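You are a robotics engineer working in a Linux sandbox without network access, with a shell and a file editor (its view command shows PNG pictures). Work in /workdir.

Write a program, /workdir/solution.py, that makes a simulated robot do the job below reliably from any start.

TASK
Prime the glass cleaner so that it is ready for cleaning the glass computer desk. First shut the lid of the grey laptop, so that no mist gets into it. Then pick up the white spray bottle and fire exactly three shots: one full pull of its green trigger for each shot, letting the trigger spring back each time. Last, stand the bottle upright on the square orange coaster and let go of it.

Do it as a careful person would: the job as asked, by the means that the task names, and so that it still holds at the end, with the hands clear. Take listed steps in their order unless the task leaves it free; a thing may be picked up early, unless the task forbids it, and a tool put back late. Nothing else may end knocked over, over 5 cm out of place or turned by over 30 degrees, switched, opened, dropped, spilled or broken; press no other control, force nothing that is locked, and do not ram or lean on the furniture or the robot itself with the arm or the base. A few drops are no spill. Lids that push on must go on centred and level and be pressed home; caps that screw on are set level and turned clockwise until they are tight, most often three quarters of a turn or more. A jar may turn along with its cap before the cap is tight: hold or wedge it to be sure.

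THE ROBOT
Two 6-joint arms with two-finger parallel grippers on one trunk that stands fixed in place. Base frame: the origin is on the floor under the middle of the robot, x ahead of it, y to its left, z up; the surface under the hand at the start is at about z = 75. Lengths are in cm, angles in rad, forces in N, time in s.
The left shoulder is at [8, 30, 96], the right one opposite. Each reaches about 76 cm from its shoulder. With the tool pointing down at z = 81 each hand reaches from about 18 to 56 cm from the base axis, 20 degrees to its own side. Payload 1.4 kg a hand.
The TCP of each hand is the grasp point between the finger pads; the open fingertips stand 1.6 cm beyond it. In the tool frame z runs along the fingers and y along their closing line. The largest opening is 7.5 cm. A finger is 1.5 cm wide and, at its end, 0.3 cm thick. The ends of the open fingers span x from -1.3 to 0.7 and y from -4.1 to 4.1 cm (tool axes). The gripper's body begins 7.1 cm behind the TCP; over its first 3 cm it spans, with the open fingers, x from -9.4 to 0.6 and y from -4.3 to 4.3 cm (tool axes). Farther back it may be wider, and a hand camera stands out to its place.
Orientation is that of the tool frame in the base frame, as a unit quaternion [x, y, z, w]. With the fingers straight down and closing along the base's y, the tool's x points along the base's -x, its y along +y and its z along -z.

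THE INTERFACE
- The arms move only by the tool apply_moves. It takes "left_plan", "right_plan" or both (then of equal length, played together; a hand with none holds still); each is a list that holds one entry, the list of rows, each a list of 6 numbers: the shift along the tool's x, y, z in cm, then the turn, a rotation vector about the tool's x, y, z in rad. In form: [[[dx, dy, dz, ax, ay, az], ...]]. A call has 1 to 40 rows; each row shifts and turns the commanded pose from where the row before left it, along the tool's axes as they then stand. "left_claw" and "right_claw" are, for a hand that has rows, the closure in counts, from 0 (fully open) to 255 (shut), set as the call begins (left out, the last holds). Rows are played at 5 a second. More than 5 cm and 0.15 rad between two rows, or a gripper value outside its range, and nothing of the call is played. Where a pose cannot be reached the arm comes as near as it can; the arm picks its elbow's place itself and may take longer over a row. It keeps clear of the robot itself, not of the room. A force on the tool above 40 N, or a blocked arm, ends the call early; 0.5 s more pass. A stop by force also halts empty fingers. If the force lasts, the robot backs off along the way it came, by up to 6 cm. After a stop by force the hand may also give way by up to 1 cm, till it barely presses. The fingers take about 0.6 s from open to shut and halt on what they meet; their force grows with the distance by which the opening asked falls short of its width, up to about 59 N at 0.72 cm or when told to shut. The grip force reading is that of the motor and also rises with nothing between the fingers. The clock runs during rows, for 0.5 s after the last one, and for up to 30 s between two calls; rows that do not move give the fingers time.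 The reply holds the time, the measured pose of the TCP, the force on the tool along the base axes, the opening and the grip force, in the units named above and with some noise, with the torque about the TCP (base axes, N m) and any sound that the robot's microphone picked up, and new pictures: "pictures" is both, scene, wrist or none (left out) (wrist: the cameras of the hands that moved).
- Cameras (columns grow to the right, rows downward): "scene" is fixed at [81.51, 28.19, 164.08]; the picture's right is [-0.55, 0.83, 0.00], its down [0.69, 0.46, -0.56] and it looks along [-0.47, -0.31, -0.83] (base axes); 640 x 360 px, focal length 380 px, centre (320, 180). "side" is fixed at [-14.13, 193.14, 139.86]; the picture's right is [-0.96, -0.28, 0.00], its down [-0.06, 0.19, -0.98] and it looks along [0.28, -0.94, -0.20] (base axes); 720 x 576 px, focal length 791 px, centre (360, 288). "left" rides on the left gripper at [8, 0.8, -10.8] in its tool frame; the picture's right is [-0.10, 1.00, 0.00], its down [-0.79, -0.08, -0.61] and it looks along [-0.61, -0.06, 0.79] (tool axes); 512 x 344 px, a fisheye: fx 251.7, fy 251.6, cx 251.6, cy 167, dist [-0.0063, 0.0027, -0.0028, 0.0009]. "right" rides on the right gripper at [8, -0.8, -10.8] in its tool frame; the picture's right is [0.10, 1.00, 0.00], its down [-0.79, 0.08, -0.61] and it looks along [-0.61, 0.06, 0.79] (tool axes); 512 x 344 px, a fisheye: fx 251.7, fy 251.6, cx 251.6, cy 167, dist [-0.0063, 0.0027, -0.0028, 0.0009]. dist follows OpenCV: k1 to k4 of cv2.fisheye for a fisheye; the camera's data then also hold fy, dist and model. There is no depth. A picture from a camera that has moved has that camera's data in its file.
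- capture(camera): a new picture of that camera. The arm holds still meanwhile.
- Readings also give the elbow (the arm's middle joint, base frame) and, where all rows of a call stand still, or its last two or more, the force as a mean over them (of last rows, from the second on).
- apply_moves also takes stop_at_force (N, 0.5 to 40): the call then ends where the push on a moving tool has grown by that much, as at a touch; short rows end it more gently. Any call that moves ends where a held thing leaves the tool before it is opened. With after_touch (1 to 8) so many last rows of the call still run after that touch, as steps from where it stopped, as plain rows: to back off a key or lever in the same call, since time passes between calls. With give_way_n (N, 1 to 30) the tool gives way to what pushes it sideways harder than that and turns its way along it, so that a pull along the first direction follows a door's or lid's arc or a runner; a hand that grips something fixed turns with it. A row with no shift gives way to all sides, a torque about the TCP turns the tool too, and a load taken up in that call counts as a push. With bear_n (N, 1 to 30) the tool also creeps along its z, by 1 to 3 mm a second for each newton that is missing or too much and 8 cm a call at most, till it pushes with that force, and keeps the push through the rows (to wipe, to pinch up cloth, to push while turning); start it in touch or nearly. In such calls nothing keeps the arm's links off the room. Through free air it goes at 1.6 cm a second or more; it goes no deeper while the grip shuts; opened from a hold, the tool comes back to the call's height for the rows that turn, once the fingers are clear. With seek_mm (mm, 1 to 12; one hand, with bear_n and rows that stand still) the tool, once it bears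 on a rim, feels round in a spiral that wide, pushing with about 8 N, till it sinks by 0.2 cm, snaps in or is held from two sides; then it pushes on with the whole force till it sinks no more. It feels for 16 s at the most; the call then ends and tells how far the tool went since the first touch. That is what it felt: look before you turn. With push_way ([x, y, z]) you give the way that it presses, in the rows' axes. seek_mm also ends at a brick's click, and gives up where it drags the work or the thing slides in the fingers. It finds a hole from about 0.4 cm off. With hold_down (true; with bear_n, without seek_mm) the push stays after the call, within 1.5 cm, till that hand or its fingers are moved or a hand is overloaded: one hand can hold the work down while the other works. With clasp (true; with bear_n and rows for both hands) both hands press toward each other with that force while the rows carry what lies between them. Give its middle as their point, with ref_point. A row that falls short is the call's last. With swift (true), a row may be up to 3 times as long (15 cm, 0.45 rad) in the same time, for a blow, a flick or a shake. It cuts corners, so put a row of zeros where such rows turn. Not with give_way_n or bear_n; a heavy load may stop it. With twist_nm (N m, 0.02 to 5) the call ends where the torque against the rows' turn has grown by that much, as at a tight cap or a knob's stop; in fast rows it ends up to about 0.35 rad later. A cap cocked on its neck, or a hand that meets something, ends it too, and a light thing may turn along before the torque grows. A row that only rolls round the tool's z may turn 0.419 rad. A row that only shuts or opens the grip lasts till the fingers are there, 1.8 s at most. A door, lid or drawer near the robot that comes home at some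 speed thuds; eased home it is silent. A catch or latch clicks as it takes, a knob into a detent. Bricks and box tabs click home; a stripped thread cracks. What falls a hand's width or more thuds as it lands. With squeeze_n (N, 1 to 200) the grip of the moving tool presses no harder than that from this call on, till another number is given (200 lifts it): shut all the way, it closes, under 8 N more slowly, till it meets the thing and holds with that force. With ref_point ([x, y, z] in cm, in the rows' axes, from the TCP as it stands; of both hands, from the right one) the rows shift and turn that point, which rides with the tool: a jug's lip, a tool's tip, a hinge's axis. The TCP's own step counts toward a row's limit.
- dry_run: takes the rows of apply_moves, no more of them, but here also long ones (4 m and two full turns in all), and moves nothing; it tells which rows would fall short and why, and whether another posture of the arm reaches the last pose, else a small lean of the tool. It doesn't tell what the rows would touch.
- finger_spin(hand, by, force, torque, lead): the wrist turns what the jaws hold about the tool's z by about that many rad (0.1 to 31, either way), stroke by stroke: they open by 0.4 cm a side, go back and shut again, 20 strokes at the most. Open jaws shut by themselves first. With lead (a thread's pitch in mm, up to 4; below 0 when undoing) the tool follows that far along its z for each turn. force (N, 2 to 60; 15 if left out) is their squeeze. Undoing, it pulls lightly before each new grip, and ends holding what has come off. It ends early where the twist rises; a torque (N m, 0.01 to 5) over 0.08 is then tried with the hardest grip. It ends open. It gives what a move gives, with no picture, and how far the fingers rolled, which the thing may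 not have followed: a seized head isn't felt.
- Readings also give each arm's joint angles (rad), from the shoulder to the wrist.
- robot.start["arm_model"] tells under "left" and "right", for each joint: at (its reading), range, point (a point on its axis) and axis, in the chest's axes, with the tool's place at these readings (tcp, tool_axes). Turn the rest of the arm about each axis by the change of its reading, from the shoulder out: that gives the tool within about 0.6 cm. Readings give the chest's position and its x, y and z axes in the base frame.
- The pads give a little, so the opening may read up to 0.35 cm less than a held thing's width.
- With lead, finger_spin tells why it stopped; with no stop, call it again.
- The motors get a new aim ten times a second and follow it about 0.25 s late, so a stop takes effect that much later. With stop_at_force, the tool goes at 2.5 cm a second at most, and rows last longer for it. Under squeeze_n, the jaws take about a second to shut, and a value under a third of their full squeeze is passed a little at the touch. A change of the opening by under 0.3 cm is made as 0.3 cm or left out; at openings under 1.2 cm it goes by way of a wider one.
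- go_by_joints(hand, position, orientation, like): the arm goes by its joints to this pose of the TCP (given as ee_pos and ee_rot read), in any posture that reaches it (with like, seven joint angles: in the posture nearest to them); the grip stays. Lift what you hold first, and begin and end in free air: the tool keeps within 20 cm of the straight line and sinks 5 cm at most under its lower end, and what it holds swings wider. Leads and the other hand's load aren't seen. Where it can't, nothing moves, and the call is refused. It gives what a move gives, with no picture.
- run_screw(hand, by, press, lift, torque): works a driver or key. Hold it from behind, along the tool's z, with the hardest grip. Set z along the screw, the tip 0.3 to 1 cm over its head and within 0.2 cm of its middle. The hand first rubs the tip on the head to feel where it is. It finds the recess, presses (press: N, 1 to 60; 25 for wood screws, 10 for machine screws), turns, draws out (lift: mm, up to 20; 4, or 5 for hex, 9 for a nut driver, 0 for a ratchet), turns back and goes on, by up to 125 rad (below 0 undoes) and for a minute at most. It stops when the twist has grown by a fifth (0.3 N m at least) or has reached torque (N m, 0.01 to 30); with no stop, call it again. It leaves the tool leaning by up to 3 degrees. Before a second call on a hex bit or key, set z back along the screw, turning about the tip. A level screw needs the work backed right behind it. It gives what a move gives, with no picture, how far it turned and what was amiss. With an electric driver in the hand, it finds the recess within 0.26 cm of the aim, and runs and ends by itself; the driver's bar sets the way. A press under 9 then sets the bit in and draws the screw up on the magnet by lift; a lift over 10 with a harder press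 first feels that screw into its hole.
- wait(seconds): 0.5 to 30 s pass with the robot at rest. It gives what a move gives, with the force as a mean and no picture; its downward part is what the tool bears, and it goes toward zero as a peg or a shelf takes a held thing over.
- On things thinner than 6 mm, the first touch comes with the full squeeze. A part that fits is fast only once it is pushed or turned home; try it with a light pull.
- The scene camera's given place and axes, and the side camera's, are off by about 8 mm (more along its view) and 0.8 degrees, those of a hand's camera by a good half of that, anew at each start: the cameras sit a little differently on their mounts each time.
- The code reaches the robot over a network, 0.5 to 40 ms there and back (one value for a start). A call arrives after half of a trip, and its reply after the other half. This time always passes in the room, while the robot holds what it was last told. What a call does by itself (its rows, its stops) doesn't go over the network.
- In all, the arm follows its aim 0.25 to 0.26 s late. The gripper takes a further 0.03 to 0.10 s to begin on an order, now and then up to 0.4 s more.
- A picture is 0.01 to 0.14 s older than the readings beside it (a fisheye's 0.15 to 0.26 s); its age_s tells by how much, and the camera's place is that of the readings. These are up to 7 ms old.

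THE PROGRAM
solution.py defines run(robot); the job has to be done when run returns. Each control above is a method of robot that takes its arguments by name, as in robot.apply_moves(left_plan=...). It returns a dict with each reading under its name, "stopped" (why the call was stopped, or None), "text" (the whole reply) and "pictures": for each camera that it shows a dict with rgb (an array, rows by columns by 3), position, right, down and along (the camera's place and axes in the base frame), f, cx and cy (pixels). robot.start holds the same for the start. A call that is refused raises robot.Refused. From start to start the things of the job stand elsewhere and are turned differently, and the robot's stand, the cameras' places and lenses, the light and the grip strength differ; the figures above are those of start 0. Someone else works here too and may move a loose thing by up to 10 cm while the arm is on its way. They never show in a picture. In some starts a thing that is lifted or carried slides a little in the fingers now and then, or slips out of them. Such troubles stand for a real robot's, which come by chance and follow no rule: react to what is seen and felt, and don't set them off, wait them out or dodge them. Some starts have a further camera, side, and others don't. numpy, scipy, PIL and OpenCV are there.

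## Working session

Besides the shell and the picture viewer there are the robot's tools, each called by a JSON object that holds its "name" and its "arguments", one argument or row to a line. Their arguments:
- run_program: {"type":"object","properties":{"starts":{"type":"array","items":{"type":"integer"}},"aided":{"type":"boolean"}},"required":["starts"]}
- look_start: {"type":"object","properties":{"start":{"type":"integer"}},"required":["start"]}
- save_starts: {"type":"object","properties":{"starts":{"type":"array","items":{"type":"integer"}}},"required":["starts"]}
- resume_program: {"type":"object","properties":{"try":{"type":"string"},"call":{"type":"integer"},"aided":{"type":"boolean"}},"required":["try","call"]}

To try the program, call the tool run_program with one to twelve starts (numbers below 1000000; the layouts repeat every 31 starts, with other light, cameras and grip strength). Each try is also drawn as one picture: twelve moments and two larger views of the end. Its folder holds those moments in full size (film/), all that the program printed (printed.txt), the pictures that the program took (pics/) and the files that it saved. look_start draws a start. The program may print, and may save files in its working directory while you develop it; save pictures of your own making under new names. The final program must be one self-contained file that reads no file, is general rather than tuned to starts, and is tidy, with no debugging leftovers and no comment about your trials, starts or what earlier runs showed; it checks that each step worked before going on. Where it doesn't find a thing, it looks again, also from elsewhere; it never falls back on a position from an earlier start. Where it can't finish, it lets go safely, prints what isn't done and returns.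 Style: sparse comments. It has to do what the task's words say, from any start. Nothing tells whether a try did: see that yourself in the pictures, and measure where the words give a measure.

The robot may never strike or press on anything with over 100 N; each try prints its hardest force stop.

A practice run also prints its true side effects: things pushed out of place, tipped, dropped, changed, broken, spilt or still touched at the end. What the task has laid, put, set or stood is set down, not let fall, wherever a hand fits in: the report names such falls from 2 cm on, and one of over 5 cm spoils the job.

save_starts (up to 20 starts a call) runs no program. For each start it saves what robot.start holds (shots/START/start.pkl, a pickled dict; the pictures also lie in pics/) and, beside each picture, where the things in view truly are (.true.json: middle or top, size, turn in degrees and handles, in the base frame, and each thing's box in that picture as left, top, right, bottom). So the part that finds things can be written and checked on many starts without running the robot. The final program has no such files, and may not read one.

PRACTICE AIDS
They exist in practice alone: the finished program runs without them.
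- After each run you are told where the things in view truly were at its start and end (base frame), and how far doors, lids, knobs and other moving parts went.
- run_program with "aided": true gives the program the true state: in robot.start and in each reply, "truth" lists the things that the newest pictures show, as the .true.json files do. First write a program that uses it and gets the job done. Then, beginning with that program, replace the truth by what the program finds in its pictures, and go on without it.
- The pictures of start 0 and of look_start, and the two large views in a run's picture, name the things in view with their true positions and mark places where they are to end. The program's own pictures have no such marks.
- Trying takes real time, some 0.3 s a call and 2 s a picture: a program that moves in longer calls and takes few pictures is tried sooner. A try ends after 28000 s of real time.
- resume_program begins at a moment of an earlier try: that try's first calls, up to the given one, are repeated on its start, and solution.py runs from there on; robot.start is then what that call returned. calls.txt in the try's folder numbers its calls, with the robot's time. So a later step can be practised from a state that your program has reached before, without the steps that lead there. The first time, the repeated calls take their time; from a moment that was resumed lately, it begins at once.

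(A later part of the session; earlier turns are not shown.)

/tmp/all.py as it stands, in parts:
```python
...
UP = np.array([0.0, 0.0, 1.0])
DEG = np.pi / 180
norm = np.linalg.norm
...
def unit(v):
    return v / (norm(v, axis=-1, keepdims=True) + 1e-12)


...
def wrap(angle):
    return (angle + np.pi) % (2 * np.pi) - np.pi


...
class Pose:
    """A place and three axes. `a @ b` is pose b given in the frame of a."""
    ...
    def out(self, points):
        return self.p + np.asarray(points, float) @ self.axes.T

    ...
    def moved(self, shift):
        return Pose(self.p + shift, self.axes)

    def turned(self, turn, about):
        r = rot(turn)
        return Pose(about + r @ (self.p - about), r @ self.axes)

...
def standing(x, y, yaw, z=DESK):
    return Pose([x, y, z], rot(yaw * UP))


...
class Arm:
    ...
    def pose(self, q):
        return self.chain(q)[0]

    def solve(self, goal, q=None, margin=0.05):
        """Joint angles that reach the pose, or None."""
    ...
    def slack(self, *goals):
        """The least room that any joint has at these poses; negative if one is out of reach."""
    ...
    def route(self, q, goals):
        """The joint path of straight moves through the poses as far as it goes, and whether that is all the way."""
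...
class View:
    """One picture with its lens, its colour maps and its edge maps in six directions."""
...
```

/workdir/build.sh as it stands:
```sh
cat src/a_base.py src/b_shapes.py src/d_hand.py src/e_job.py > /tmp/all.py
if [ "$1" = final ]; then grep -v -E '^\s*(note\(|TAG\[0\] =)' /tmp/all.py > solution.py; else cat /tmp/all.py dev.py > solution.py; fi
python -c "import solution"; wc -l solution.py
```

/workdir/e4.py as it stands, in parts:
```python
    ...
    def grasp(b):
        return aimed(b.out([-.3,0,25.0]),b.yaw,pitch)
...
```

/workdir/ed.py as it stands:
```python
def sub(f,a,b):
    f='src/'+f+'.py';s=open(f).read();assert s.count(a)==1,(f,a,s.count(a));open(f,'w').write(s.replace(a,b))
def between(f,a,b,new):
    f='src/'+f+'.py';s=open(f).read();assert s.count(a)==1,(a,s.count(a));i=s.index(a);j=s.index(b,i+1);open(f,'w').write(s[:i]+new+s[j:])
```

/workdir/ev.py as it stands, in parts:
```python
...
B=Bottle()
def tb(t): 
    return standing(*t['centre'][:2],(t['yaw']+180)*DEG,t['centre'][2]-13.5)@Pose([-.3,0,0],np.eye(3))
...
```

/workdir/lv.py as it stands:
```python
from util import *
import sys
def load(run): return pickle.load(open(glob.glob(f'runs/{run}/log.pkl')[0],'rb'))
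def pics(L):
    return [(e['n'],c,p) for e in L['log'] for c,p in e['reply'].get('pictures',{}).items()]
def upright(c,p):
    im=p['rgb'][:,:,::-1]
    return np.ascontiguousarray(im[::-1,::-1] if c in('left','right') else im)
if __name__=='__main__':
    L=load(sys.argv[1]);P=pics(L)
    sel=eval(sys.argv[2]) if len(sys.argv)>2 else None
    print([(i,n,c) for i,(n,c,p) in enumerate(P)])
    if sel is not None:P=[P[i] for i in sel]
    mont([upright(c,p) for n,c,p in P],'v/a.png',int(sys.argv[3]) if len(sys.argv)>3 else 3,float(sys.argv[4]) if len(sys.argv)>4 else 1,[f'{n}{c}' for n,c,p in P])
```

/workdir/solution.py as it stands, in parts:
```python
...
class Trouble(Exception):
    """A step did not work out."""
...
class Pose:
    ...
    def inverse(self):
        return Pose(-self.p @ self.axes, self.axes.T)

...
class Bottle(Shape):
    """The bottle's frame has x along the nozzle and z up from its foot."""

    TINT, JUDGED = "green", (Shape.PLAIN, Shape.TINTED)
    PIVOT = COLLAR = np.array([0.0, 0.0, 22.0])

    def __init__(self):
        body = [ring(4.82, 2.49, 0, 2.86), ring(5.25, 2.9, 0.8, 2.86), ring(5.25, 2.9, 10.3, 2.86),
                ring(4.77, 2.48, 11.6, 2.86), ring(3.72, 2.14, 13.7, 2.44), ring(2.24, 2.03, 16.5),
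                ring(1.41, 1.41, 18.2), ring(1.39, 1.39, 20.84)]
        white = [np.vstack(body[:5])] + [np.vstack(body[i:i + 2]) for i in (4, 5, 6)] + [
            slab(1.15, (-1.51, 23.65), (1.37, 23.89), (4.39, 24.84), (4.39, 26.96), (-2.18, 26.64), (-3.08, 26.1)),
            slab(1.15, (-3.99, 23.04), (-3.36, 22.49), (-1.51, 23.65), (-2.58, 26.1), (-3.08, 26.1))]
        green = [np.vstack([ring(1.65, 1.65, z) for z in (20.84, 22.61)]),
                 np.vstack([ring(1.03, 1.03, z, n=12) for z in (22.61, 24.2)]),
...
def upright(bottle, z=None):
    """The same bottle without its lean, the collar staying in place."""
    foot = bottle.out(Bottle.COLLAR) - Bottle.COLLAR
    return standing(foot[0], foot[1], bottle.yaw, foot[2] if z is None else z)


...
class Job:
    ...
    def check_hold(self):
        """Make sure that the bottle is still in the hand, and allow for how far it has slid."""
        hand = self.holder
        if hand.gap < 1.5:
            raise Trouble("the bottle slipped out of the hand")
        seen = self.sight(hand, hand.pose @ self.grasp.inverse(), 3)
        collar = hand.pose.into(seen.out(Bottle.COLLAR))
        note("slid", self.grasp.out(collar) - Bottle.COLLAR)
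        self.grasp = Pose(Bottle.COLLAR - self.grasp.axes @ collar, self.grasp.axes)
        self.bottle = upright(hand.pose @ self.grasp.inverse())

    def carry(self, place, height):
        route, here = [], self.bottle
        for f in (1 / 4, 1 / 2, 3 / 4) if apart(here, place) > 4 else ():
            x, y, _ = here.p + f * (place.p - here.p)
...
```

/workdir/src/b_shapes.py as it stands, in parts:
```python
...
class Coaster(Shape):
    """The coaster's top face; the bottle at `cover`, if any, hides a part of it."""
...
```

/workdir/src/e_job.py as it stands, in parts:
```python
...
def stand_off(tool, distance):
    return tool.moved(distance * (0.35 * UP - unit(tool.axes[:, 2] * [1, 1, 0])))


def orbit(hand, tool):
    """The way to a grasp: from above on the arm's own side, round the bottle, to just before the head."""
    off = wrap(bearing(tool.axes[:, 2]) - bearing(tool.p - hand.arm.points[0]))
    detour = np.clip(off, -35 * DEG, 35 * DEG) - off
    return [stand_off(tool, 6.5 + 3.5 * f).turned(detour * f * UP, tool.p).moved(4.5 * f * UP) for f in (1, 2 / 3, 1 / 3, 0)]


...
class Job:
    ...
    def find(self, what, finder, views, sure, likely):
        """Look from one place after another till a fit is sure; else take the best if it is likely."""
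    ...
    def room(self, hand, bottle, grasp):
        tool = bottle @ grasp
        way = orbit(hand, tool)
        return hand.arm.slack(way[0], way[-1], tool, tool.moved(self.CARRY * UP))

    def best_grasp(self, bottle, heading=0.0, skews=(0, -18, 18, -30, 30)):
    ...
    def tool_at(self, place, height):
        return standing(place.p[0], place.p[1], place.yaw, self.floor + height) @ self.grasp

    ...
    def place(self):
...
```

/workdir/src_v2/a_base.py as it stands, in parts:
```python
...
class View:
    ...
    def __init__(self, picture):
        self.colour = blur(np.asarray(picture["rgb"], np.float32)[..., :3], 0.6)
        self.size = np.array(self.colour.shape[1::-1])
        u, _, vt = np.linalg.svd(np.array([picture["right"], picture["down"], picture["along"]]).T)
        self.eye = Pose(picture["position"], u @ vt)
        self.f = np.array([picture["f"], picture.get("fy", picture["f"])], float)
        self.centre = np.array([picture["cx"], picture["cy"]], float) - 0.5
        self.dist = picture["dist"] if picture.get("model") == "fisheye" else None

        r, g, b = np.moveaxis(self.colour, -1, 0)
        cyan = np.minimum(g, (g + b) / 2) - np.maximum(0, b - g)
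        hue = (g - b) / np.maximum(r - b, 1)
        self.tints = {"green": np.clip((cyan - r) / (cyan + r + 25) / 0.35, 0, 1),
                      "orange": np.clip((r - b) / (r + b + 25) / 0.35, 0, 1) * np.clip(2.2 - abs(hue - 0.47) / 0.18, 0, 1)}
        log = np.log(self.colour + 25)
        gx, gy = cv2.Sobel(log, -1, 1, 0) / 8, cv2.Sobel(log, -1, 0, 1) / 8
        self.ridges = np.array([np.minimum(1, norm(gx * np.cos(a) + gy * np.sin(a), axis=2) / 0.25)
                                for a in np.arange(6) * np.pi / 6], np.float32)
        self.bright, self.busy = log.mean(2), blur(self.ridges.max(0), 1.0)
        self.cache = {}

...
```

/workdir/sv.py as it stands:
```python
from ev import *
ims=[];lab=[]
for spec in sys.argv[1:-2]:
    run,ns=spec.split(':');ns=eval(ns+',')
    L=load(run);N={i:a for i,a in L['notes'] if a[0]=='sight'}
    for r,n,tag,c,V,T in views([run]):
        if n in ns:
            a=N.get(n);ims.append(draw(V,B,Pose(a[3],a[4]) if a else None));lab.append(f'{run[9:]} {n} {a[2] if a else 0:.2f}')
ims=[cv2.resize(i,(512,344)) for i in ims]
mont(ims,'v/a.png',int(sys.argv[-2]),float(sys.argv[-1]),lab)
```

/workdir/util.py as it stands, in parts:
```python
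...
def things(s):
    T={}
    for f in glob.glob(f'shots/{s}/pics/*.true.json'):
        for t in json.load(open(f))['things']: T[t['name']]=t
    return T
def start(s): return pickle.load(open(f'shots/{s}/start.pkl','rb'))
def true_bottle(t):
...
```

View /workdir/runs/017_start1029/film.png

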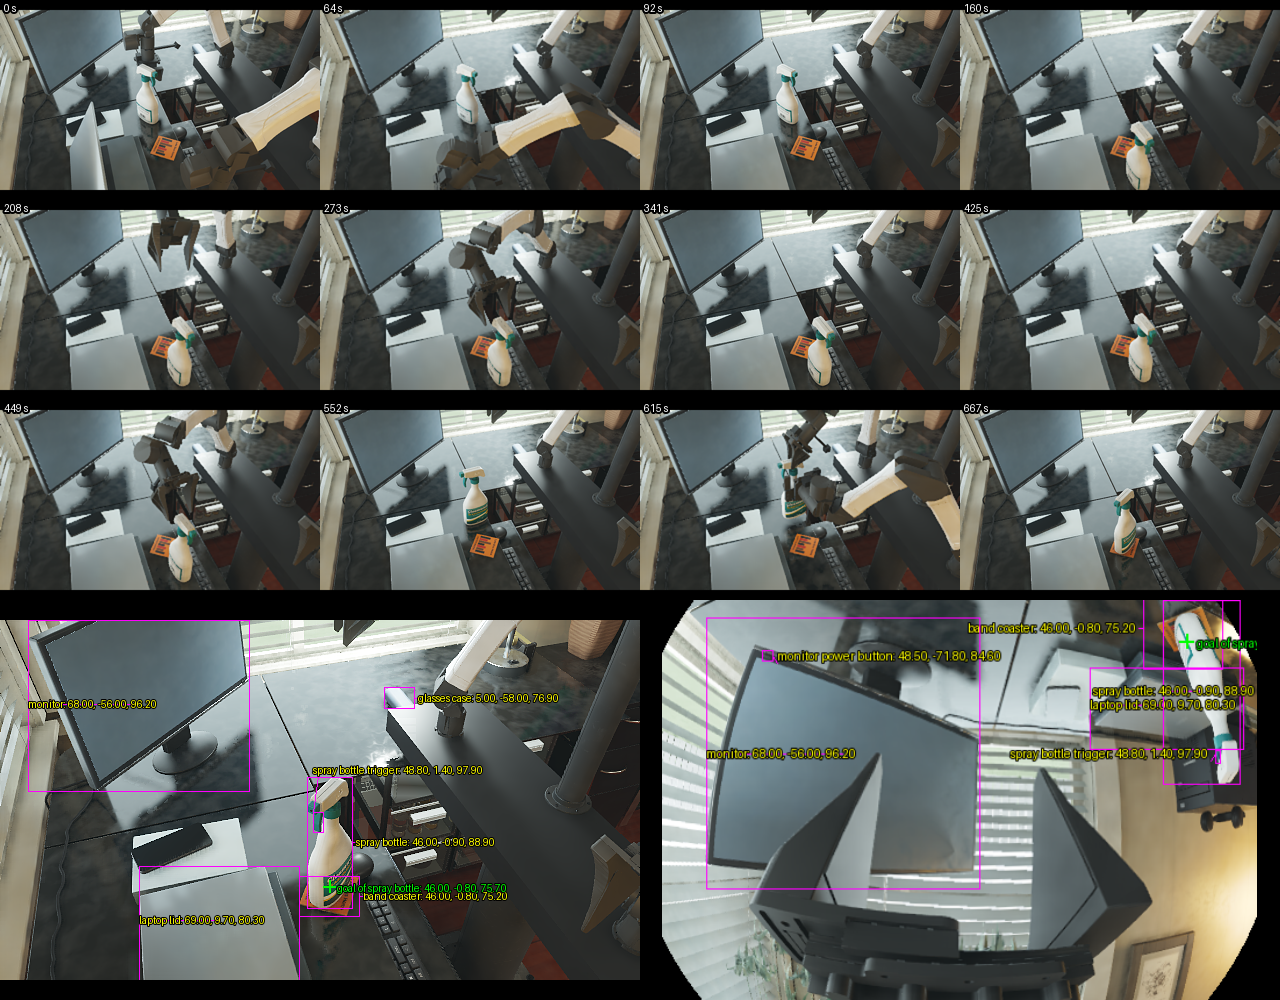

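```bash
cd /workdir && cat > tr.py <<'EOF'
from ev import *
L=load(sys.argv[1]);h=sys.argv[2];A=Arm(L['start'],h);a,b=int(sys.argv[3]),int(sys.argv[4])
np.set_printoptions(precision=1)
print('low',A.low/DEG,'high',A.high/DEG)
for e in L['log'][a-1:b]:
    r=e['reply'];t={t['name']:t for t in r.get('truth',[])}.get('spray bottle')
    if 'clock' in r:
        q=np.array(r[h+'_joint angles'])[Arm.JOINTS];s=e['state'][h]
        print(e['n'],e['call'][:5],e['kw'].get(h+'_claw',''),'ld%.1f'%s['load'],'q',q/DEG,'tcp',A.pose(q).p,'gap',r[h+'_finger_gap'],r[h+'_grip_force'],t and (t['centre'],t['yaw'],t['tilt']),(r['stopped'] or '')[:16])
EOF
python tr.py 017_start1029 right 109 115; python tr.py 017_start1029 right 134 140;  python tr.py 017_start1029 left 321 334; echo; python tr.py 017_start1042 right 49 62; echo; python tr.py 017_start1039 right 173 194; python sv.py 017_start1042:51,54,87 017_start1029:322,325,330 3 0.8
```

```text
low [-148.  -88.    2.  -88.    2. -118.] high [173. 118. 175.  88. 178. 118.]
109 wait  ld0.0 q [ 35.1  52.4  42.4  40.9  34.  -40.7] tcp [ 47.1  13.8 100. ] gap 7.5 0.1 ([46.3, 14.5, 88.5], -80.0, 0) 
111 apply 255 ld0.0 q [ 35.1  51.9  43.6  39.9  34.  -40.3] tcp [ 47.   13.8 100. ] gap 2.38 56.9 ([46.3, 14.5, 88.5], -80.0, 0) 
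113 apply  ld1.0 q [ 35.1  55.9  21.   51.   32.  -39.9] tcp [ 47.   14.2 108.1] gap 0.0 40.3 ([45.2, 12.7, 88.5], -81.0, 1) stopped in row 9
114 go_by  ld0.0 q [ 35.1  55.9  21.   51.   32.  -39.9] tcp [ 47.   14.2 108.1] gap 0.0 40.2 ([45.3, 12.7, 88.5], -81.0, 0) 
115 go_by  ld0.0 q [ 35.1  55.9  21.   51.   32.  -39.9] tcp [ 47.   14.2 108.1] gap 0.0 40.2 ([45.3, 12.7, 88.5], -81.0, 0) 
low [-148.  -88.    2.  -88.    2. -118.] high [173. 118. 175.  88. 178. 118.]
135 apply 255 ld0.0 q [ 36.4  53.2  35.7  55.2  41.1 -46. ] tcp [45.9 12.3 99.7] gap 2.38 57.4 ([45.4, 12.7, 88.5], -81.0, 0) 
137 apply  ld0.0 q [ 36.5  53.7  34.6  55.7  41.2 -45.7] tcp [45.9 12.4 99.8] gap 2.38 56.7 ([45.4, 12.8, 88.5], -81.0, 1) 
138 wait  ld0.0 q [ 36.5  53.7  34.6  55.7  41.2 -45.7] tcp [45.9 12.4 99.8] gap 2.38 56.9 ([45.4, 12.8, 88.5], -81.0, 1) 
139 apply  ld0.0 q [ 36.4  53.   36.   54.8  41.2 -45.8] tcp [45.9 12.3 99.8] gap 2.38 56.5 ([45.4, 12.8, 88.5], -81.0, 0) 
140 wait  ld0.0 q [ 36.4  53.   36.1  54.8  41.2 -45.8] tcp [45.9 12.3 99.7] gap 2.38 56.5 ([45.4, 12.8, 88.5], -81.0, 0) 
low [-148.  -88.    2.  -88.    2. -118.] high [173. 118. 175.  88. 178. 118.]
321 wait  ld0.0 q [ 35.5  46.8  89.3 -46.3  43.4   4.3] tcp [ 48.6 -15.6  96.2] gap 7.5 0.0 ([45.6, -15.5, 91.6], -170.0, 1) 
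323 apply 255 ld0.0 q [ 35.8  46.8  89.4 -45.9  42.9   6.5] tcp [ 48.1 -15.8  96.1] gap 4.21 25.4 ([46.3, -15.7, 91.9], -171.0, 1) 
324 apply 0 ld0.0 q [ 35.6  47.   89.5 -46.1  44.1   4.7] tcp [ 48.7 -15.5  95.9] gap 7.5 0.0 ([46.0, -15.7, 91.8], -171.0, 1) 
326 apply  ld0.0 q [ 36.4  45.1  90.  -41.4  46.8   1.5] tcp [ 48.6 -15.6  95.9] gap 7.5 0.0 ([46.0, -15.7, 91.8], -171.0, 1) 
327 wait  ld0.0 q [ 36.4  45.1  90.  -41.4  46.8   1.5] tcp [ 48.6 -15.6  95.9] gap 7.5 0.2 ([46.0, -15.7, 91.8], -171.0, 1) 
328 apply  ld0.0 q [ 36.5  44.5  89.9 -41.   47.2   1.3] tcp [ 48.7 -15.7  96.4] gap 7.5 0.1 ([46.0, -15.6, 91.8], -171.0, 1) 
329 wait  ld0.0 q [ 36.5  44.5  89.8 -41.   47.2   1.3] tcp [ 48.7 -15.7  96.5] gap 7.5 0.0 ([46.0, -15.6, 91.8], -171.0, 1) 
331 apply 255 ld0.0 q [ 36.6  44.2  89.5 -39.9  46.7   2.8] tcp [ 48.3 -15.8  96.7] gap 4.86 26.5 ([46.4, -15.7, 92.0], -171.0, 1) 
332 apply 0 ld0.0 q [ 36.4  44.2  89.5 -39.6  47.4   4.7] tcp [ 48.5 -15.6  96.6] gap 7.5 0.0 ([46.1, -15.6, 91.8], -171.0, 1) 
333 go_by  ld0.0 q [ 36.4  44.2  89.5 -39.6  47.1   4.8] tcp [ 48.4 -15.7  96.6] gap 7.5 0.0 ([46.1, -15.6, 91.8], -171.0, 1) 
334 go_by  ld0.0 q [ 36.3  44.3  89.5 -39.2  47.2   4.6] tcp [ 48.5 -15.6  96.3] gap 7.5 0.1 ([46.1, -15.6, 91.8], -171.0, 1) 

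low [-148.  -88.    2.  -88.    2. -118.] high [173. 118. 175.  88. 178. 118.]
50 apply 255 ld0.0 q [ 20.7  15.7  90.9  37.9  51.  -42.9] tcp [ 44.9  -6.6 100.2] gap 2.39 50.0 ([44.8, -5.9, 88.5], -107.0, 0) 
52 apply  ld1.0 q [ 20.7  15.7  82.9  46.4  51.2 -43.4] tcp [ 44.7  -6.8 103.6] gap 2.37 49.2 ([43.5, -7.1, 88.7], -107.0, 4) 
53 wait  ld1.0 q [ 20.7  15.7  82.9  46.4  51.2 -43.4] tcp [ 44.7  -6.8 103.6] gap 2.37 50.3 ([43.5, -7.1, 88.7], -107.0, 4) 
56 go_by  ld1.0 q [ 20.6  15.4  83.9  44.8  50.9 -42.7] tcp [ 44.8  -6.7 103.6] gap 2.37 50.1 ([43.5, -7.0, 88.6], -108.0, 3) 
57 go_by  ld1.0 q [ 20.6  14.4  86.8  40.7  49.  -42.3] tcp [ 44.8  -6.1 103.5] gap 2.37 50.0 ([43.5, -6.7, 88.6], -107.0, 3) 
58 go_by  ld1.0 q [ 20.6  13.8  88.8  37.9  47.9 -41.8] tcp [ 44.8  -5.8 103.3] gap 2.37 50.3 ([43.5, -6.5, 88.6], -106.0, 2) 
59 wait  ld1.0 q [ 20.6  13.8  88.8  37.9  47.9 -41.7] tcp [ 44.8  -5.8 103.3] gap 2.37 49.5 ([43.5, -6.5, 88.6], -106.0, 2) 
60 apply  ld0.0 q [ 20.5  13.   90.9  35.6  47.2 -41.6] tcp [ 44.6  -5.8 103.1] gap 2.37 50.3 ([43.5, -6.4, 88.6], -106.0, 2) 
61 wait  ld0.0 q [ 20.5  13.   90.9  35.6  47.2 -41.6] tcp [ 44.6  -5.8 103.1] gap 2.37 49.8 ([43.5, -6.4, 88.6], -106.0, 2) 
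62 apply 0 ld0.0 q [ 20.4  14.2  92.4  36.9  49.6 -42.9] tcp [ 44.4  -6.7 100.7] gap 7.49 0.0 ([43.0, -6.4, 88.5], -106.0, 0) 

low [-148.  -88.    2.  -88.    2. -118.] high [173. 118. 175.  88. 178. 118.]
173 apply  ld1.0 q [ 33.  -19.2 121.6  20.1 113.6   7.5] tcp [ 39.1 -15.8 105.6] gap 2.41 49.8 ([40.2, -17.3, 92.1], -170.0, 6) 
174 wait  ld1.0 q [ 33.  -19.2 121.6  20.1 113.6   7.5] tcp [ 39.1 -15.8 105.6] gap 2.41 50.4 ([40.2, -17.3, 92.1], -170.0, 6) 
175 apply  ld1.0 q [ 49.4   2.3 106.9  12.6 109.8   5.5] tcp [ 39.6   1.2 104. ] gap 2.41 49.7 ([41.1, -0.5, 89.5], -150.0, 6) 
176 wait  ld1.0 q [ 49.4   2.3 106.9  12.6 109.8   5.4] tcp [ 39.7   1.2 104. ] gap 2.41 50.2 ([41.1, -0.5, 89.6], -150.0, 6) 
179 go_by  ld1.0 q [ 49.2   1.3 107.6  13.3 109.6   5.3] tcp [ 39.4   0.7 104. ] gap 2.41 49.9 ([40.6, -0.9, 89.6], -149.0, 6) 
180 go_by  ld1.0 q [ 49.2  -0.6 108.9  13.7 109.5   5.2] tcp [ 38.8   0.1 104.3] gap 2.41 49.9 ([40.1, -1.4, 89.9], -149.0, 6) 
181 wait  ld1.0 q [ 49.2  -0.6 108.9  13.7 109.5   5.3] tcp [ 38.8   0.1 104.3] gap 2.41 49.8 ([40.1, -1.4, 89.9], -149.0, 6) 
184 go_by  ld1.0 q [ 48.5  -3.4 111.4  14.1 109.2   4.5] tcp [ 38.3  -1.3 104.4] gap 2.41 50.1 ([39.5, -2.8, 90.0], -149.0, 7) 
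185 wait  ld1.0 q [ 48.5  -3.4 111.4  14.1 109.2   4.5] tcp [ 38.3  -1.3 104.4] gap 2.41 50.3 ([39.5, -2.8, 90.0], -149.0, 7) 
188 go_by  ld1.0 q [ 48.4  -3.5 113.4  11.9 109.2   4.6] tcp [ 38.3  -1.3 103.7] gap 2.41 50.0 ([39.6, -2.8, 89.2], -149.0, 7) 
189 go_by  ld1.0 q [ 48.3  -3.5 114.7   9.4 109.2   4.7] tcp [ 38.6  -1.2 103.5] gap 2.41 50.3 ([40.0, -2.5, 89.1], -149.0, 5) 
190 wait  ld1.0 q [ 48.3  -3.5 114.7   9.4 109.2   4.7] tcp [ 38.6  -1.2 103.5] gap 2.41 49.6 ([40.0, -2.5, 89.1], -149.0, 5) 
191 apply  ld0.0 q [ 48.4  -3.5 115.5   8.7 108.7   4.9] tcp [ 38.4  -1.1 103.1] gap 2.41 49.4 ([40.1, -2.4, 89.0], -149.0, 5) 
192 wait  ld0.0 q [ 48.3  -3.5 115.5   8.7 108.7   4.9] tcp [ 38.4  -1.1 103.1] gap 2.41 50.3 ([40.2, -2.4, 89.0], -149.0, 5) 
193 apply 0 ld0.0 q [ 48.2  -2.8 116.7   8.4 108.8   4.9] tcp [ 38.3  -1.4 101.8] gap 7.51 0.1 ([40.1, -3.7, 88.9], -150.0, 0) 
194 apply  ld0.0 q [ 57.4 -21.7 111.1  33.5 116.4  10. ] tcp [ 29.6  -5.6 110.8] gap 7.51 0.0 ([40.1, -3.7, 88.9], -150.0, 0) 
```

View /workdir/v/a.png

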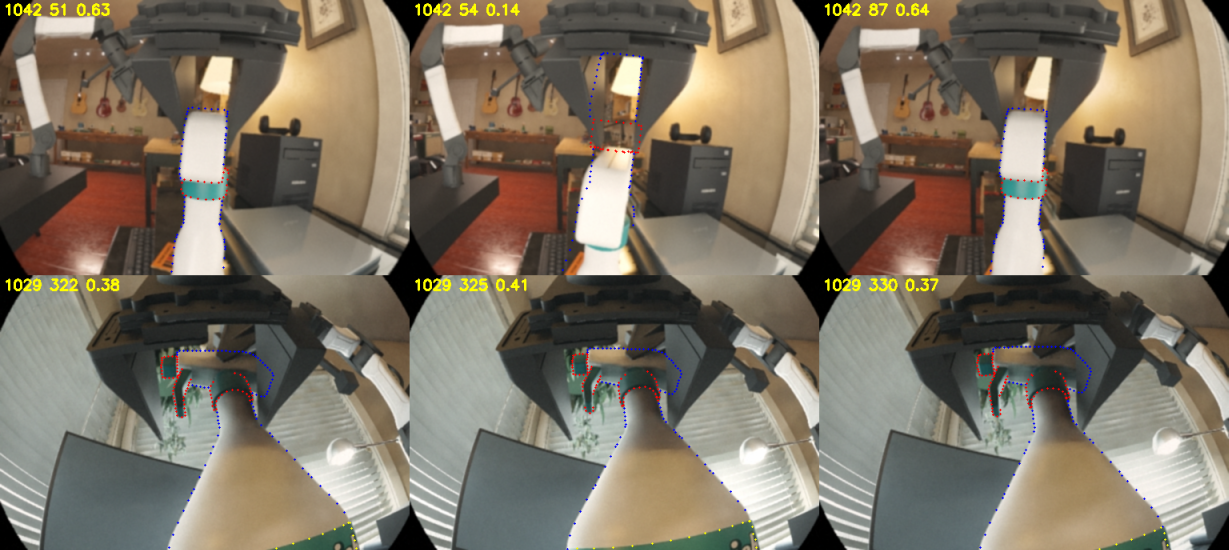

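```bash
cd /workdir && cat > t35.py <<'EOF'
from ev import *
L=load('017_start1029');A=Arm(L['start'],'right')
s=L['log'][135]['state']['right'];q=s['meant'];print(q/DEG,s['trim']/DEG)
P=A.pose(q)
for dz in (0.5,1,1.5,2,2.5,3,3.5,4,5):
    r=A.solve(P.moved(dz*UP),q,0.03);print(dz,None if r is None else r/DEG)
print(A.points[0], P.axes)
for i,a in L['notes']:
    if a[0]=='sight' and 120<i<137: print(i,a[3],np.degrees(np.arccos(a[4][2,2])),Pose(a[3],a[4]).yaw/DEG)
EOF
python t35.py
```

```text
[ 36.38  52.88  36.33  55.12  40.91 -46.29] [ 0.19  0.22 -0.19  0.04  0.41  0.1 ]
0.5 [ 36.38  53.66  33.69  56.96  40.91 -46.29]
1 [ 36.38  54.62  30.7   58.98  40.91 -46.28]
1.5 [ 36.38  56.09  26.68  61.54  40.91 -46.28]
2 [ 36.38  58.4   20.95  64.95  40.91 -46.27]
2.5 None
3 None
3.5 None
4 None
5 None
[  6.01 -30.02  91.91] [[ 0.09 -0.99 -0.14]
 [-0.53 -0.16  0.83]
 [-0.85  0.   -0.53]]
125 [45.67 11.85 74.77] 0.6593612649030487 99.78625527469717
128 [45.76 11.67 74.89] 1.2750442698534281 100.3099902445907
131 [45.84 11.52 74.87] 2.3252982629555947 99.1466310490178
134 [45.83 11.55 75.  ] 2.18101719705146 100.29126409500587
136 [45.94 11.59 75.04] 1.949705306427514 100.08942687133808
```

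```bash
cd /workdir && cat t28.py && python - <<'EOF'
from ed import *
sub('e_job', '''        tool = bottle @ grasp
        way = orbit(hand, tool)
        return hand.arm.slack(way[0], way[-1], tool, tool.moved(self.CARRY * UP))
''', '''        """The joints' slack for taking and lifting the bottle, even if it stands a little farther off."""
        tool = bottle @ grasp
        way, lifted = orbit(hand, tool), tool.moved(self.CARRY * UP)
        return hand.arm.slack(way[0], way[-1], tool, lifted, lifted.moved(2.5 * unit(lifted.p - hand.arm.points[0])))
''')
EOF
sh build.sh; python t28.py 2>&1 | cut -c1-220
```

```text
from lv import *
import solution as S, time
from solution import *
S.note=lambda *a:None
L=load('012_start15')
class R: start=L['start']
J=Job(R)
for s in range(31):
    T=things(s);t=T['spray bottle'];J.bottle=standing(*t['centre'][:2],(t['yaw']+180)*DEG);J.coaster=standing(*T['band coaster']['centre'][:2],0);J.laptop=standing(*T['laptop']['centre'][:2],0)
    t0=time.time();b,f=J.best_grasp(J.bottle),J.best_grasp(J.bottle,np.pi);o=''
    d=lambda g:'%.2f %s p%.0f h%.0f'%(g[0],g[1].side[0],-np.arcsin(g[2].axes[2,2])/DEG,bearing(g[2].axes[:,2])/DEG)
    if not b[0]>min(.15,f[0]):
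        J.holder=f[1];J.grasp=head_grasp(-np.arcsin(f[2].axes[2,2]),np.pi);p=J.plan_turn();o=f'TURN {d(f)} -> {p.p[:2]} {p.yaw/DEG:.0f} {J.room(J.holder,p,J.grasp):.2f} then {d(J.best_grasp(p))}'
    if o or b[0]<.39:print(s,J.bottle.p[:2],'%.0f'%(J.bottle.yaw/DEG),d(b),o,'%.1fs'%(time.time()-t0))
1189 solution.py
0 [ 39.7 -14.6] 169 -1.00 r p40 h0 TURN 0.40 r p40 h180 -> [ 40. -16.] -106 0.40 then 0.40 l p22 h0 3.9s
1 [39. -4.] 119 0.10 r p40 h-30 TURN 0.40 l p40 h180 -> [40. -4.] 82 0.40 then 0.40 r p40 h0 3.9s
4 [ 36.7 -17.6] 175 -1.00 r p40 h0 TURN 0.40 r p40 h180 -> [ 35. -10.] -112 0.37 then 0.38 l p30 h0 3.9s
6 [ 48.1 -17.6] 119 -1.00 r p40 h0 TURN 0.40 l p22 h180 -> [45. 14.] 94 0.08 then 0.40 r p22 h0 4.3s
7 [ 39.9 -10.6] -133 0.10 l p30 h30 TURN 0.40 r p40 h180 -> [ 35. -10.] -112 0.37 then 0.38 l p30 h0 3.9s
12 [ 52.1 -10.1] -139 -1.00 r p40 h0 TURN 0.40 r p40 h180 -> [ 45. -10.] -100 0.44 then 0.40 l p22 h0 4.3s
15 [ 51.7 -15.2] 79 0.31 r p22 h0  0.7s
16 [ 44.9 -17.1] 133 -1.00 r p40 h0 TURN 0.40 l p30 h180 -> [40. 14.] 106 0.52 then 0.40 r p22 h0 4.0s
18 [ 39.9 -12.1] 122 -0.19 r p40 h-30 TURN 0.40 l p40 h180 -> [40. -4.] 82 0.40 then 0.40 r p40 h0 3.9s
25 [ 47.1 -10. ] 120 -0.18 r p30 h-30 TURN 0.40 l p40 h180 -> [40. -4.] 82 0.40 then 0.40 r p40 h0 3.8s
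28 [35.5 -2.9] 151 -1.00 r p40 h0 TURN 0.40 l p40 h180 -> [35. -4.] 82 0.55 then 0.40 r p40 h0 3.5s
29 [ 48.4 -18.7] 170 -1.00 r p40 h0 TURN 0.40 r p40 h180 -> [ 45. -16.] -94 0.06 then 0.40 l p22 h0 4.2s
30 [ 50.7 -18.6] -70 0.22 l p22 h18  0.7s
```

```bash
cd /workdir && python - <<'EOF'
from ed import *
sub('e_job', '''        self.bottle = upright(hand.pose @ self.grasp.inverse())

    def carry(''', '''        self.bottle = upright(hand.pose @ self.grasp.inverse())
        if self.grasp.p[2] > Bottle.TOP - 0.3:
            raise Trouble("the bottle has slid too far in the fingers")

    def carry(''')
sub('b_shapes', '''    PIVOT = COLLAR = np.array([0.0, 0.0, 22.0])
''', '''    PIVOT = COLLAR = np.array([0.0, 0.0, 22.0])
    TOP = 26.9
''')
EOF
sh build.sh final; awk 'length>120{print NR": "length": "$0}' solution.py; python -m pyflakes solution.py 2>&1 | head
```

```text
1141 solution.py
210: 123:                       "orange": np.clip((r - b) / (r + b + 25) / 0.35, 0, 1) * np.clip(2.2 - abs(hue - 0.47) / 0.18, 0, 1)}
331: 123:         tinted = np.clip(0.15 + (inner - outer) / 0.5, 0, 1) * np.minimum(1, edge / 0.25) * np.minimum(1, 0.6 + 0.4 * edge)
628: 124:         """Run along a joint path that starts at self.meant. Free moves teach the arm's offsets; moves into touch do not."""
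636: 126:             return [(np.array([np.interp(f * lengths[-1], lengths, column) for column in path.T]), first + f * (last - first))
733: 125:     return [stand_off(tool, 6.5 + 3.5 * f).turned(detour * f * UP, tool.p).moved(4.5 * f * UP) for f in (1, 2 / 3, 1 / 3, 0)]
857: 122:         """Hook the shut fingers over the lid and ease it down; tells whether they came to rest at a shut lid's height."""
974: 129:             route.append(self.tool_at(standing(min(x, self.lane + 1), y, here.yaw + f * wrap(place.yaw - here.yaw)), self.CARRY))
python3.13: No module named pyflakes
```

```bash
cd /workdir && python - <<'EOF'
from ed import *
sub('a_base', '''        hue = (g - b) / np.maximum(r - b, 1)
        self.tints = {"green": np.clip((cyan - r) / (cyan + r + 25) / 0.35, 0, 1),
                      "orange": np.clip((r - b) / (r + b + 25) / 0.35, 0, 1) * np.clip(2.2 - abs(hue - 0.47) / 0.18, 0, 1)}
''', '''        orange_hue = np.clip(2.2 - abs((g - b) / np.maximum(r - b, 1) - 0.47) / 0.18, 0, 1)
        self.tints = {"green": np.clip((cyan - r) / (cyan + r + 25) / 0.35, 0, 1),
                      "orange": np.clip((r - b) / (r + b + 25) / 0.35, 0, 1) * orange_hue}
''')
sub('b_shapes', '''        tinted = np.clip(0.15 + (inner - outer) / 0.5, 0, 1) * np.minimum(1, edge / 0.25) * np.minimum(1, 0.6 + 0.4 * edge)
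''', '''        sharp = np.minimum(1, edge / 0.25) * np.minimum(1, 0.6 + 0.4 * edge)
        tinted = np.clip(0.15 + (inner - outer) / 0.5, 0, 1) * sharp
''')
sub('d_hand', '"""Run along a joint path that starts at self.meant. Free moves teach the arm\'s offsets; moves into touch do not."""',
    '"""Run along a joint path from self.meant. Free moves teach the arm\'s offsets; moves into touch do not."""')
sub('d_hand', '''            return [(np.array([np.interp(f * lengths[-1], lengths, column) for column in path.T]), first + f * (last - first))
                    for f in ((1 - np.cos(np.pi * shares)) / 2 if eased else shares)]
''', '''            if eased:
                shares = (1 - np.cos(np.pi * shares)) / 2
            angles = np.array([np.interp(shares * lengths[-1], lengths, column) for column in path.T]).T
            return list(zip(angles, first + shares * (last - first)))
''')
sub('e_job', '''    return [stand_off(tool, 6.5 + 3.5 * f).turned(detour * f * UP, tool.p).moved(4.5 * f * UP) for f in (1, 2 / 3, 1 / 3, 0)]
''', '''    return [stand_off(tool, 6.5 + 3.5 * f).turned(detour * f * UP, tool.p).moved(4.5 * f * UP)
            for f in (1, 2 / 3, 1 / 3, 0)]
''')
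sub('e_job', '"""Hook the shut fingers over the lid and ease it down; tells whether they came to rest at a shut lid\'s height."""',
    '"""Hook the fingers over the lid and ease it down; tells whether they came to rest at a shut lid\'s height."""')
sub('e_job', '''            route.append(self.tool_at(standing(min(x, self.lane + 1), y, here.yaw + f * wrap(place.yaw - here.yaw)), self.CARRY))
''', '''            yaw = here.yaw + f * wrap(place.yaw - here.yaw)
            route.append(self.tool_at(standing(min(x, self.lane + 1), y, yaw), self.CARRY))
''')
EOF
sh build.sh; ls shots | wc -l; ls shots | tr '\n' ' '; ls shots/$(ls shots | head -1) shots/$(ls shots | head -1)/pics; sed -n 1,30p lv.py
```

```text
1197 solution.py
31
0 1 10 11 12 13 14 15 16 17 18 19 2 20 21 22 23 24 25 26 27 28 29 3 30 4 5 6 7 8 9 shots/0:
pics
start.pkl

shots/0/pics:
000_left.json
000_left.png
000_left.true.json
000_right.json
000_right.png
000_right.true.json
000_scene.json
000_scene.png
000_scene.true.json
000_side.json
000_side.png
000_side.true.json
from util import *
import sys
def load(run): return pickle.load(open(glob.glob(f'runs/{run}/log.pkl')[0],'rb'))
def pics(L):
    return [(e['n'],c,p) for e in L['log'] for c,p in e['reply'].get('pictures',{}).items()]
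def upright(c,p):
    im=p['rgb'][:,:,::-1]
    return np.ascontiguousarray(im[::-1,::-1] if c in('left','right') else im)
if __name__=='__main__':
    L=load(sys.argv[1]);P=pics(L)
    sel=eval(sys.argv[2]) if len(sys.argv)>2 else None
    print([(i,n,c) for i,(n,c,p) in enumerate(P)])
    if sel is not None:P=[P[i] for i in sel]
    mont([upright(c,p) for n,c,p in P],'v/a.png',int(sys.argv[3]) if len(sys.argv)>3 else 3,float(sys.argv[4]) if len(sys.argv)>4 else 1,[f'{n}{c}' for n,c,p in P])
```

{"name": "save_starts", "arguments": {
  "starts": [2000,2001,2002,2003,2004,2005,2006,2007,2008,2009,2010,2011,2012,2013,2014,2015,2016,2017,2018,2019]
}}

```text
shots/2000: start.pkl, pics/000_scene.true.json, pics/000_right.true.json, pics/000_left.true.json, pics/000_side.true.json
shots/2001: start.pkl, pics/000_scene.true.json, pics/000_right.true.json, pics/000_left.true.json, pics/000_side.true.json
shots/2002: start.pkl, pics/000_scene.true.json, pics/000_right.true.json, pics/000_left.true.json, pics/000_side.true.json
shots/2003: start.pkl, pics/000_scene.true.json, pics/000_right.true.json, pics/000_left.true.json, pics/000_side.true.json
shots/2004: start.pkl, pics/000_scene.true.json, pics/000_right.true.json, pics/000_left.true.json, pics/000_side.true.json
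shots/2005: start.pkl, pics/000_scene.true.json, pics/000_right.true.json, pics/000_left.true.json, pics/000_side.true.json
shots/2006: start.pkl, pics/000_scene.true.json, pics/000_right.true.json, pics/000_left.true.json, pics/000_side.true.json
shots/2007: start.pkl, pics/000_scene.true.json, pics/000_right.true.json, pics/000_left.true.json, pics/000_side.true.json
shots/2008: start.pkl, pics/000_scene.true.json, pics/000_right.true.json, pics/000_left.true.json, pics/000_side.true.json
shots/2009: start.pkl, pics/000_scene.true.json, pics/000_right.true.json, pics/000_left.true.json, pics/000_side.true.json
shots/2010: start.pkl, pics/000_scene.true.json, pics/000_right.true.json, pics/000_left.true.json, pics/000_side.true.json
shots/2011: start.pkl, pics/000_scene.true.json, pics/000_right.true.json, pics/000_left.true.json, pics/000_side.true.json
shots/2012: start.pkl, pics/000_scene.true.json, pics/000_right.true.json, pics/000_left.true.json, pics/000_side.true.json
shots/2013: start.pkl, pics/000_scene.true.json, pics/000_right.true.json, pics/000_left.true.json, pics/000_side.true.json
shots/2014: start.pkl, pics/000_scene.true.json, pics/000_right.true.json, pics/000_left.true.json, pics/000_side.true.json
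shots/2015: start.pkl, pics/000_scene.true.json, pics/000_right.true.json, pics/000_left.true.json, pics/000_side.true.json
shots/2016: start.pkl, pics/000_scene.true.json, pics/000_right.true.json, pics/000_left.true.json, pics/000_side.true.json
shots/2017: start.pkl, pics/000_scene.true.json, pics/000_right.true.json, pics/000_left.true.json, pics/000_side.true.json
shots/2018: start.pkl, pics/000_scene.true.json, pics/000_right.true.json, pics/000_left.true.json, pics/000_side.true.json
shots/2019: start.pkl, pics/000_scene.true.json, pics/000_right.true.json, pics/000_left.true.json, pics/000_side.true.json
```

{"name": "save_starts", "arguments": {
  "starts": [2020,2021,2022,2023,2024,2025,2026,2027,2028,2029,2030,2031,2032,2033,2034,2035,2036,2037,2038,2039]
}}

```text
shots/2020: start.pkl, pics/000_scene.true.json, pics/000_right.true.json, pics/000_left.true.json, pics/000_side.true.json
shots/2021: start.pkl, pics/000_scene.true.json, pics/000_right.true.json, pics/000_left.true.json, pics/000_side.true.json
shots/2022: start.pkl, pics/000_scene.true.json, pics/000_right.true.json, pics/000_left.true.json, pics/000_side.true.json
shots/2023: start.pkl, pics/000_scene.true.json, pics/000_right.true.json, pics/000_left.true.json, pics/000_side.true.json
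shots/2024: start.pkl, pics/000_scene.true.json, pics/000_right.true.json, pics/000_left.true.json, pics/000_side.true.json
shots/2025: start.pkl, pics/000_scene.true.json, pics/000_right.true.json, pics/000_left.true.json, pics/000_side.true.json
shots/2026: start.pkl, pics/000_scene.true.json, pics/000_right.true.json, pics/000_left.true.json, pics/000_side.true.json
shots/2027: start.pkl, pics/000_scene.true.json, pics/000_right.true.json, pics/000_left.true.json, pics/000_side.true.json
shots/2028: start.pkl, pics/000_scene.true.json, pics/000_right.true.json, pics/000_left.true.json, pics/000_side.true.json
shots/2029: start.pkl, pics/000_scene.true.json, pics/000_right.true.json, pics/000_left.true.json, pics/000_side.true.json
shots/2030: start.pkl, pics/000_scene.true.json, pics/000_right.true.json, pics/000_left.true.json, pics/000_side.true.json
shots/2031: start.pkl, pics/000_scene.true.json, pics/000_right.true.json, pics/000_left.true.json, pics/000_side.true.json
shots/2032: start.pkl, pics/000_scene.true.json, pics/000_right.true.json, pics/000_left.true.json, pics/000_side.true.json
shots/2033: start.pkl, pics/000_scene.true.json, pics/000_right.true.json, pics/000_left.true.json, pics/000_side.true.json
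shots/2034: start.pkl, pics/000_scene.true.json, pics/000_right.true.json, pics/000_left.true.json, pics/000_side.true.json
shots/2035: start.pkl, pics/000_scene.true.json, pics/000_right.true.json, pics/000_left.true.json, pics/000_side.true.json
shots/2036: start.pkl, pics/000_scene.true.json, pics/000_right.true.json, pics/000_left.true.json, pics/000_side.true.json
shots/2037: start.pkl, pics/000_scene.true.json, pics/000_right.true.json, pics/000_left.true.json, pics/000_side.true.json
shots/2038: start.pkl, pics/000_scene.true.json, pics/000_right.true.json, pics/000_left.true.json, pics/000_side.true.json
shots/2039: start.pkl, pics/000_scene.true.json, pics/000_right.true.json, pics/000_left.true.json, pics/000_side.true.json
```

{"name": "save_starts", "arguments": {
  "starts": [2040,2041,2042,2043,2044,2045,2046,2047,2048,2049,2050,2051,2052,2053,2054,2055,2056,2057,2058,2059]
}}

```text
shots/2040: start.pkl, pics/000_scene.true.json, pics/000_right.true.json, pics/000_left.true.json, pics/000_side.true.json
shots/2041: start.pkl, pics/000_scene.true.json, pics/000_right.true.json, pics/000_left.true.json, pics/000_side.true.json
shots/2042: start.pkl, pics/000_scene.true.json, pics/000_right.true.json, pics/000_left.true.json, pics/000_side.true.json
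shots/2043: start.pkl, pics/000_scene.true.json, pics/000_right.true.json, pics/000_left.true.json, pics/000_side.true.json
shots/2044: start.pkl, pics/000_scene.true.json, pics/000_right.true.json, pics/000_left.true.json, pics/000_side.true.json
shots/2045: start.pkl, pics/000_scene.true.json, pics/000_right.true.json, pics/000_left.true.json, pics/000_side.true.json
shots/2046: start.pkl, pics/000_scene.true.json, pics/000_right.true.json, pics/000_left.true.json, pics/000_side.true.json
shots/2047: start.pkl, pics/000_scene.true.json, pics/000_right.true.json, pics/000_left.true.json, pics/000_side.true.json
shots/2048: start.pkl, pics/000_scene.true.json, pics/000_right.true.json, pics/000_left.true.json, pics/000_side.true.json
shots/2049: start.pkl, pics/000_scene.true.json, pics/000_right.true.json, pics/000_left.true.json, pics/000_side.true.json
shots/2050: start.pkl, pics/000_scene.true.json, pics/000_right.true.json, pics/000_left.true.json, pics/000_side.true.json
shots/2051: start.pkl, pics/000_scene.true.json, pics/000_right.true.json, pics/000_left.true.json, pics/000_side.true.json
shots/2052: start.pkl, pics/000_scene.true.json, pics/000_right.true.json, pics/000_left.true.json, pics/000_side.true.json
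shots/2053: start.pkl, pics/000_scene.true.json, pics/000_right.true.json, pics/000_left.true.json, pics/000_side.true.json
shots/2054: start.pkl, pics/000_scene.true.json, pics/000_right.true.json, pics/000_left.true.json, pics/000_side.true.json
shots/2055: start.pkl, pics/000_scene.true.json, pics/000_right.true.json, pics/000_left.true.json, pics/000_side.true.json
shots/2056: start.pkl, pics/000_scene.true.json, pics/000_right.true.json, pics/000_left.true.json, pics/000_side.true.json
shots/2057: start.pkl, pics/000_scene.true.json, pics/000_right.true.json, pics/000_left.true.json, pics/000_side.true.json
shots/2058: start.pkl, pics/000_scene.true.json, pics/000_right.true.json, pics/000_left.true.json, pics/000_side.true.json
shots/2059: start.pkl, pics/000_scene.true.json, pics/000_right.true.json, pics/000_left.true.json, pics/000_side.true.json
```

```bash
cd /workdir && cat > t36.py <<'EOF'
from ev import *
res=[]
for s in range(2000+int(sys.argv[1]),2060,2):
    S=pickle.load(open(f'shots/{s}/start.pkl','rb'));V=View(S['pictures']['scene']);T=things(s%31)
    q,p=B.find(V);tr=tb(T['spray bottle'])
    e=norm((p.out(B.COLLAR)-tr.out(B.COLLAR))) if p is not None else 99;ey=abs(wrap(p.yaw-tr.yaw))/DEG if p is not None else 99
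    q2,c=Coaster(B,p).find(V);e2=norm(c.p[:2]-T['band coaster']['centre'][:2]) if c is not None else 99
    res.append((q,e,ey,q2,e2))
    if q<0.56 or e>4.5 or ey>12 or q2<0.7 or e2>4: print(s,'bottle %.2f %.1f %.0f coaster %.2f %.1f'%res[-1],'side' in S['pictures'],flush=True)
print(np.median(res,0))
EOF
(python t36.py 0 & python t36.py 1; wait) 2>&1 | tail -40
```

```text
2006 bottle 0.85 2.3 0 coaster 0.60 1.1 True
2008 bottle 0.73 2.0 1 coaster 0.66 1.4 True
2010 bottle 0.79 1.6 0 coaster 0.51 1.7 True
2015 bottle 0.75 1.2 1 coaster 0.55 0.5 True
2020 bottle 0.77 2.1 0 coaster 0.52 2.3 True
2026 bottle 0.54 1.5 1 coaster 0.94 1.2 True
2038 bottle 0.59 0.9 1 coaster 0.37 1.7 True
2042 bottle 0.72 2.3 1 coaster 0.59 0.9 True
2058 bottle 0.71 1.3 1 coaster 0.54 0.9 True
[0.78 1.36 0.53 0.94 1.2 ]
2057 bottle 0.56 1.8 2 coaster 0.85 1.6 True
[0.78 1.41 0.81 0.96 1.28]
```

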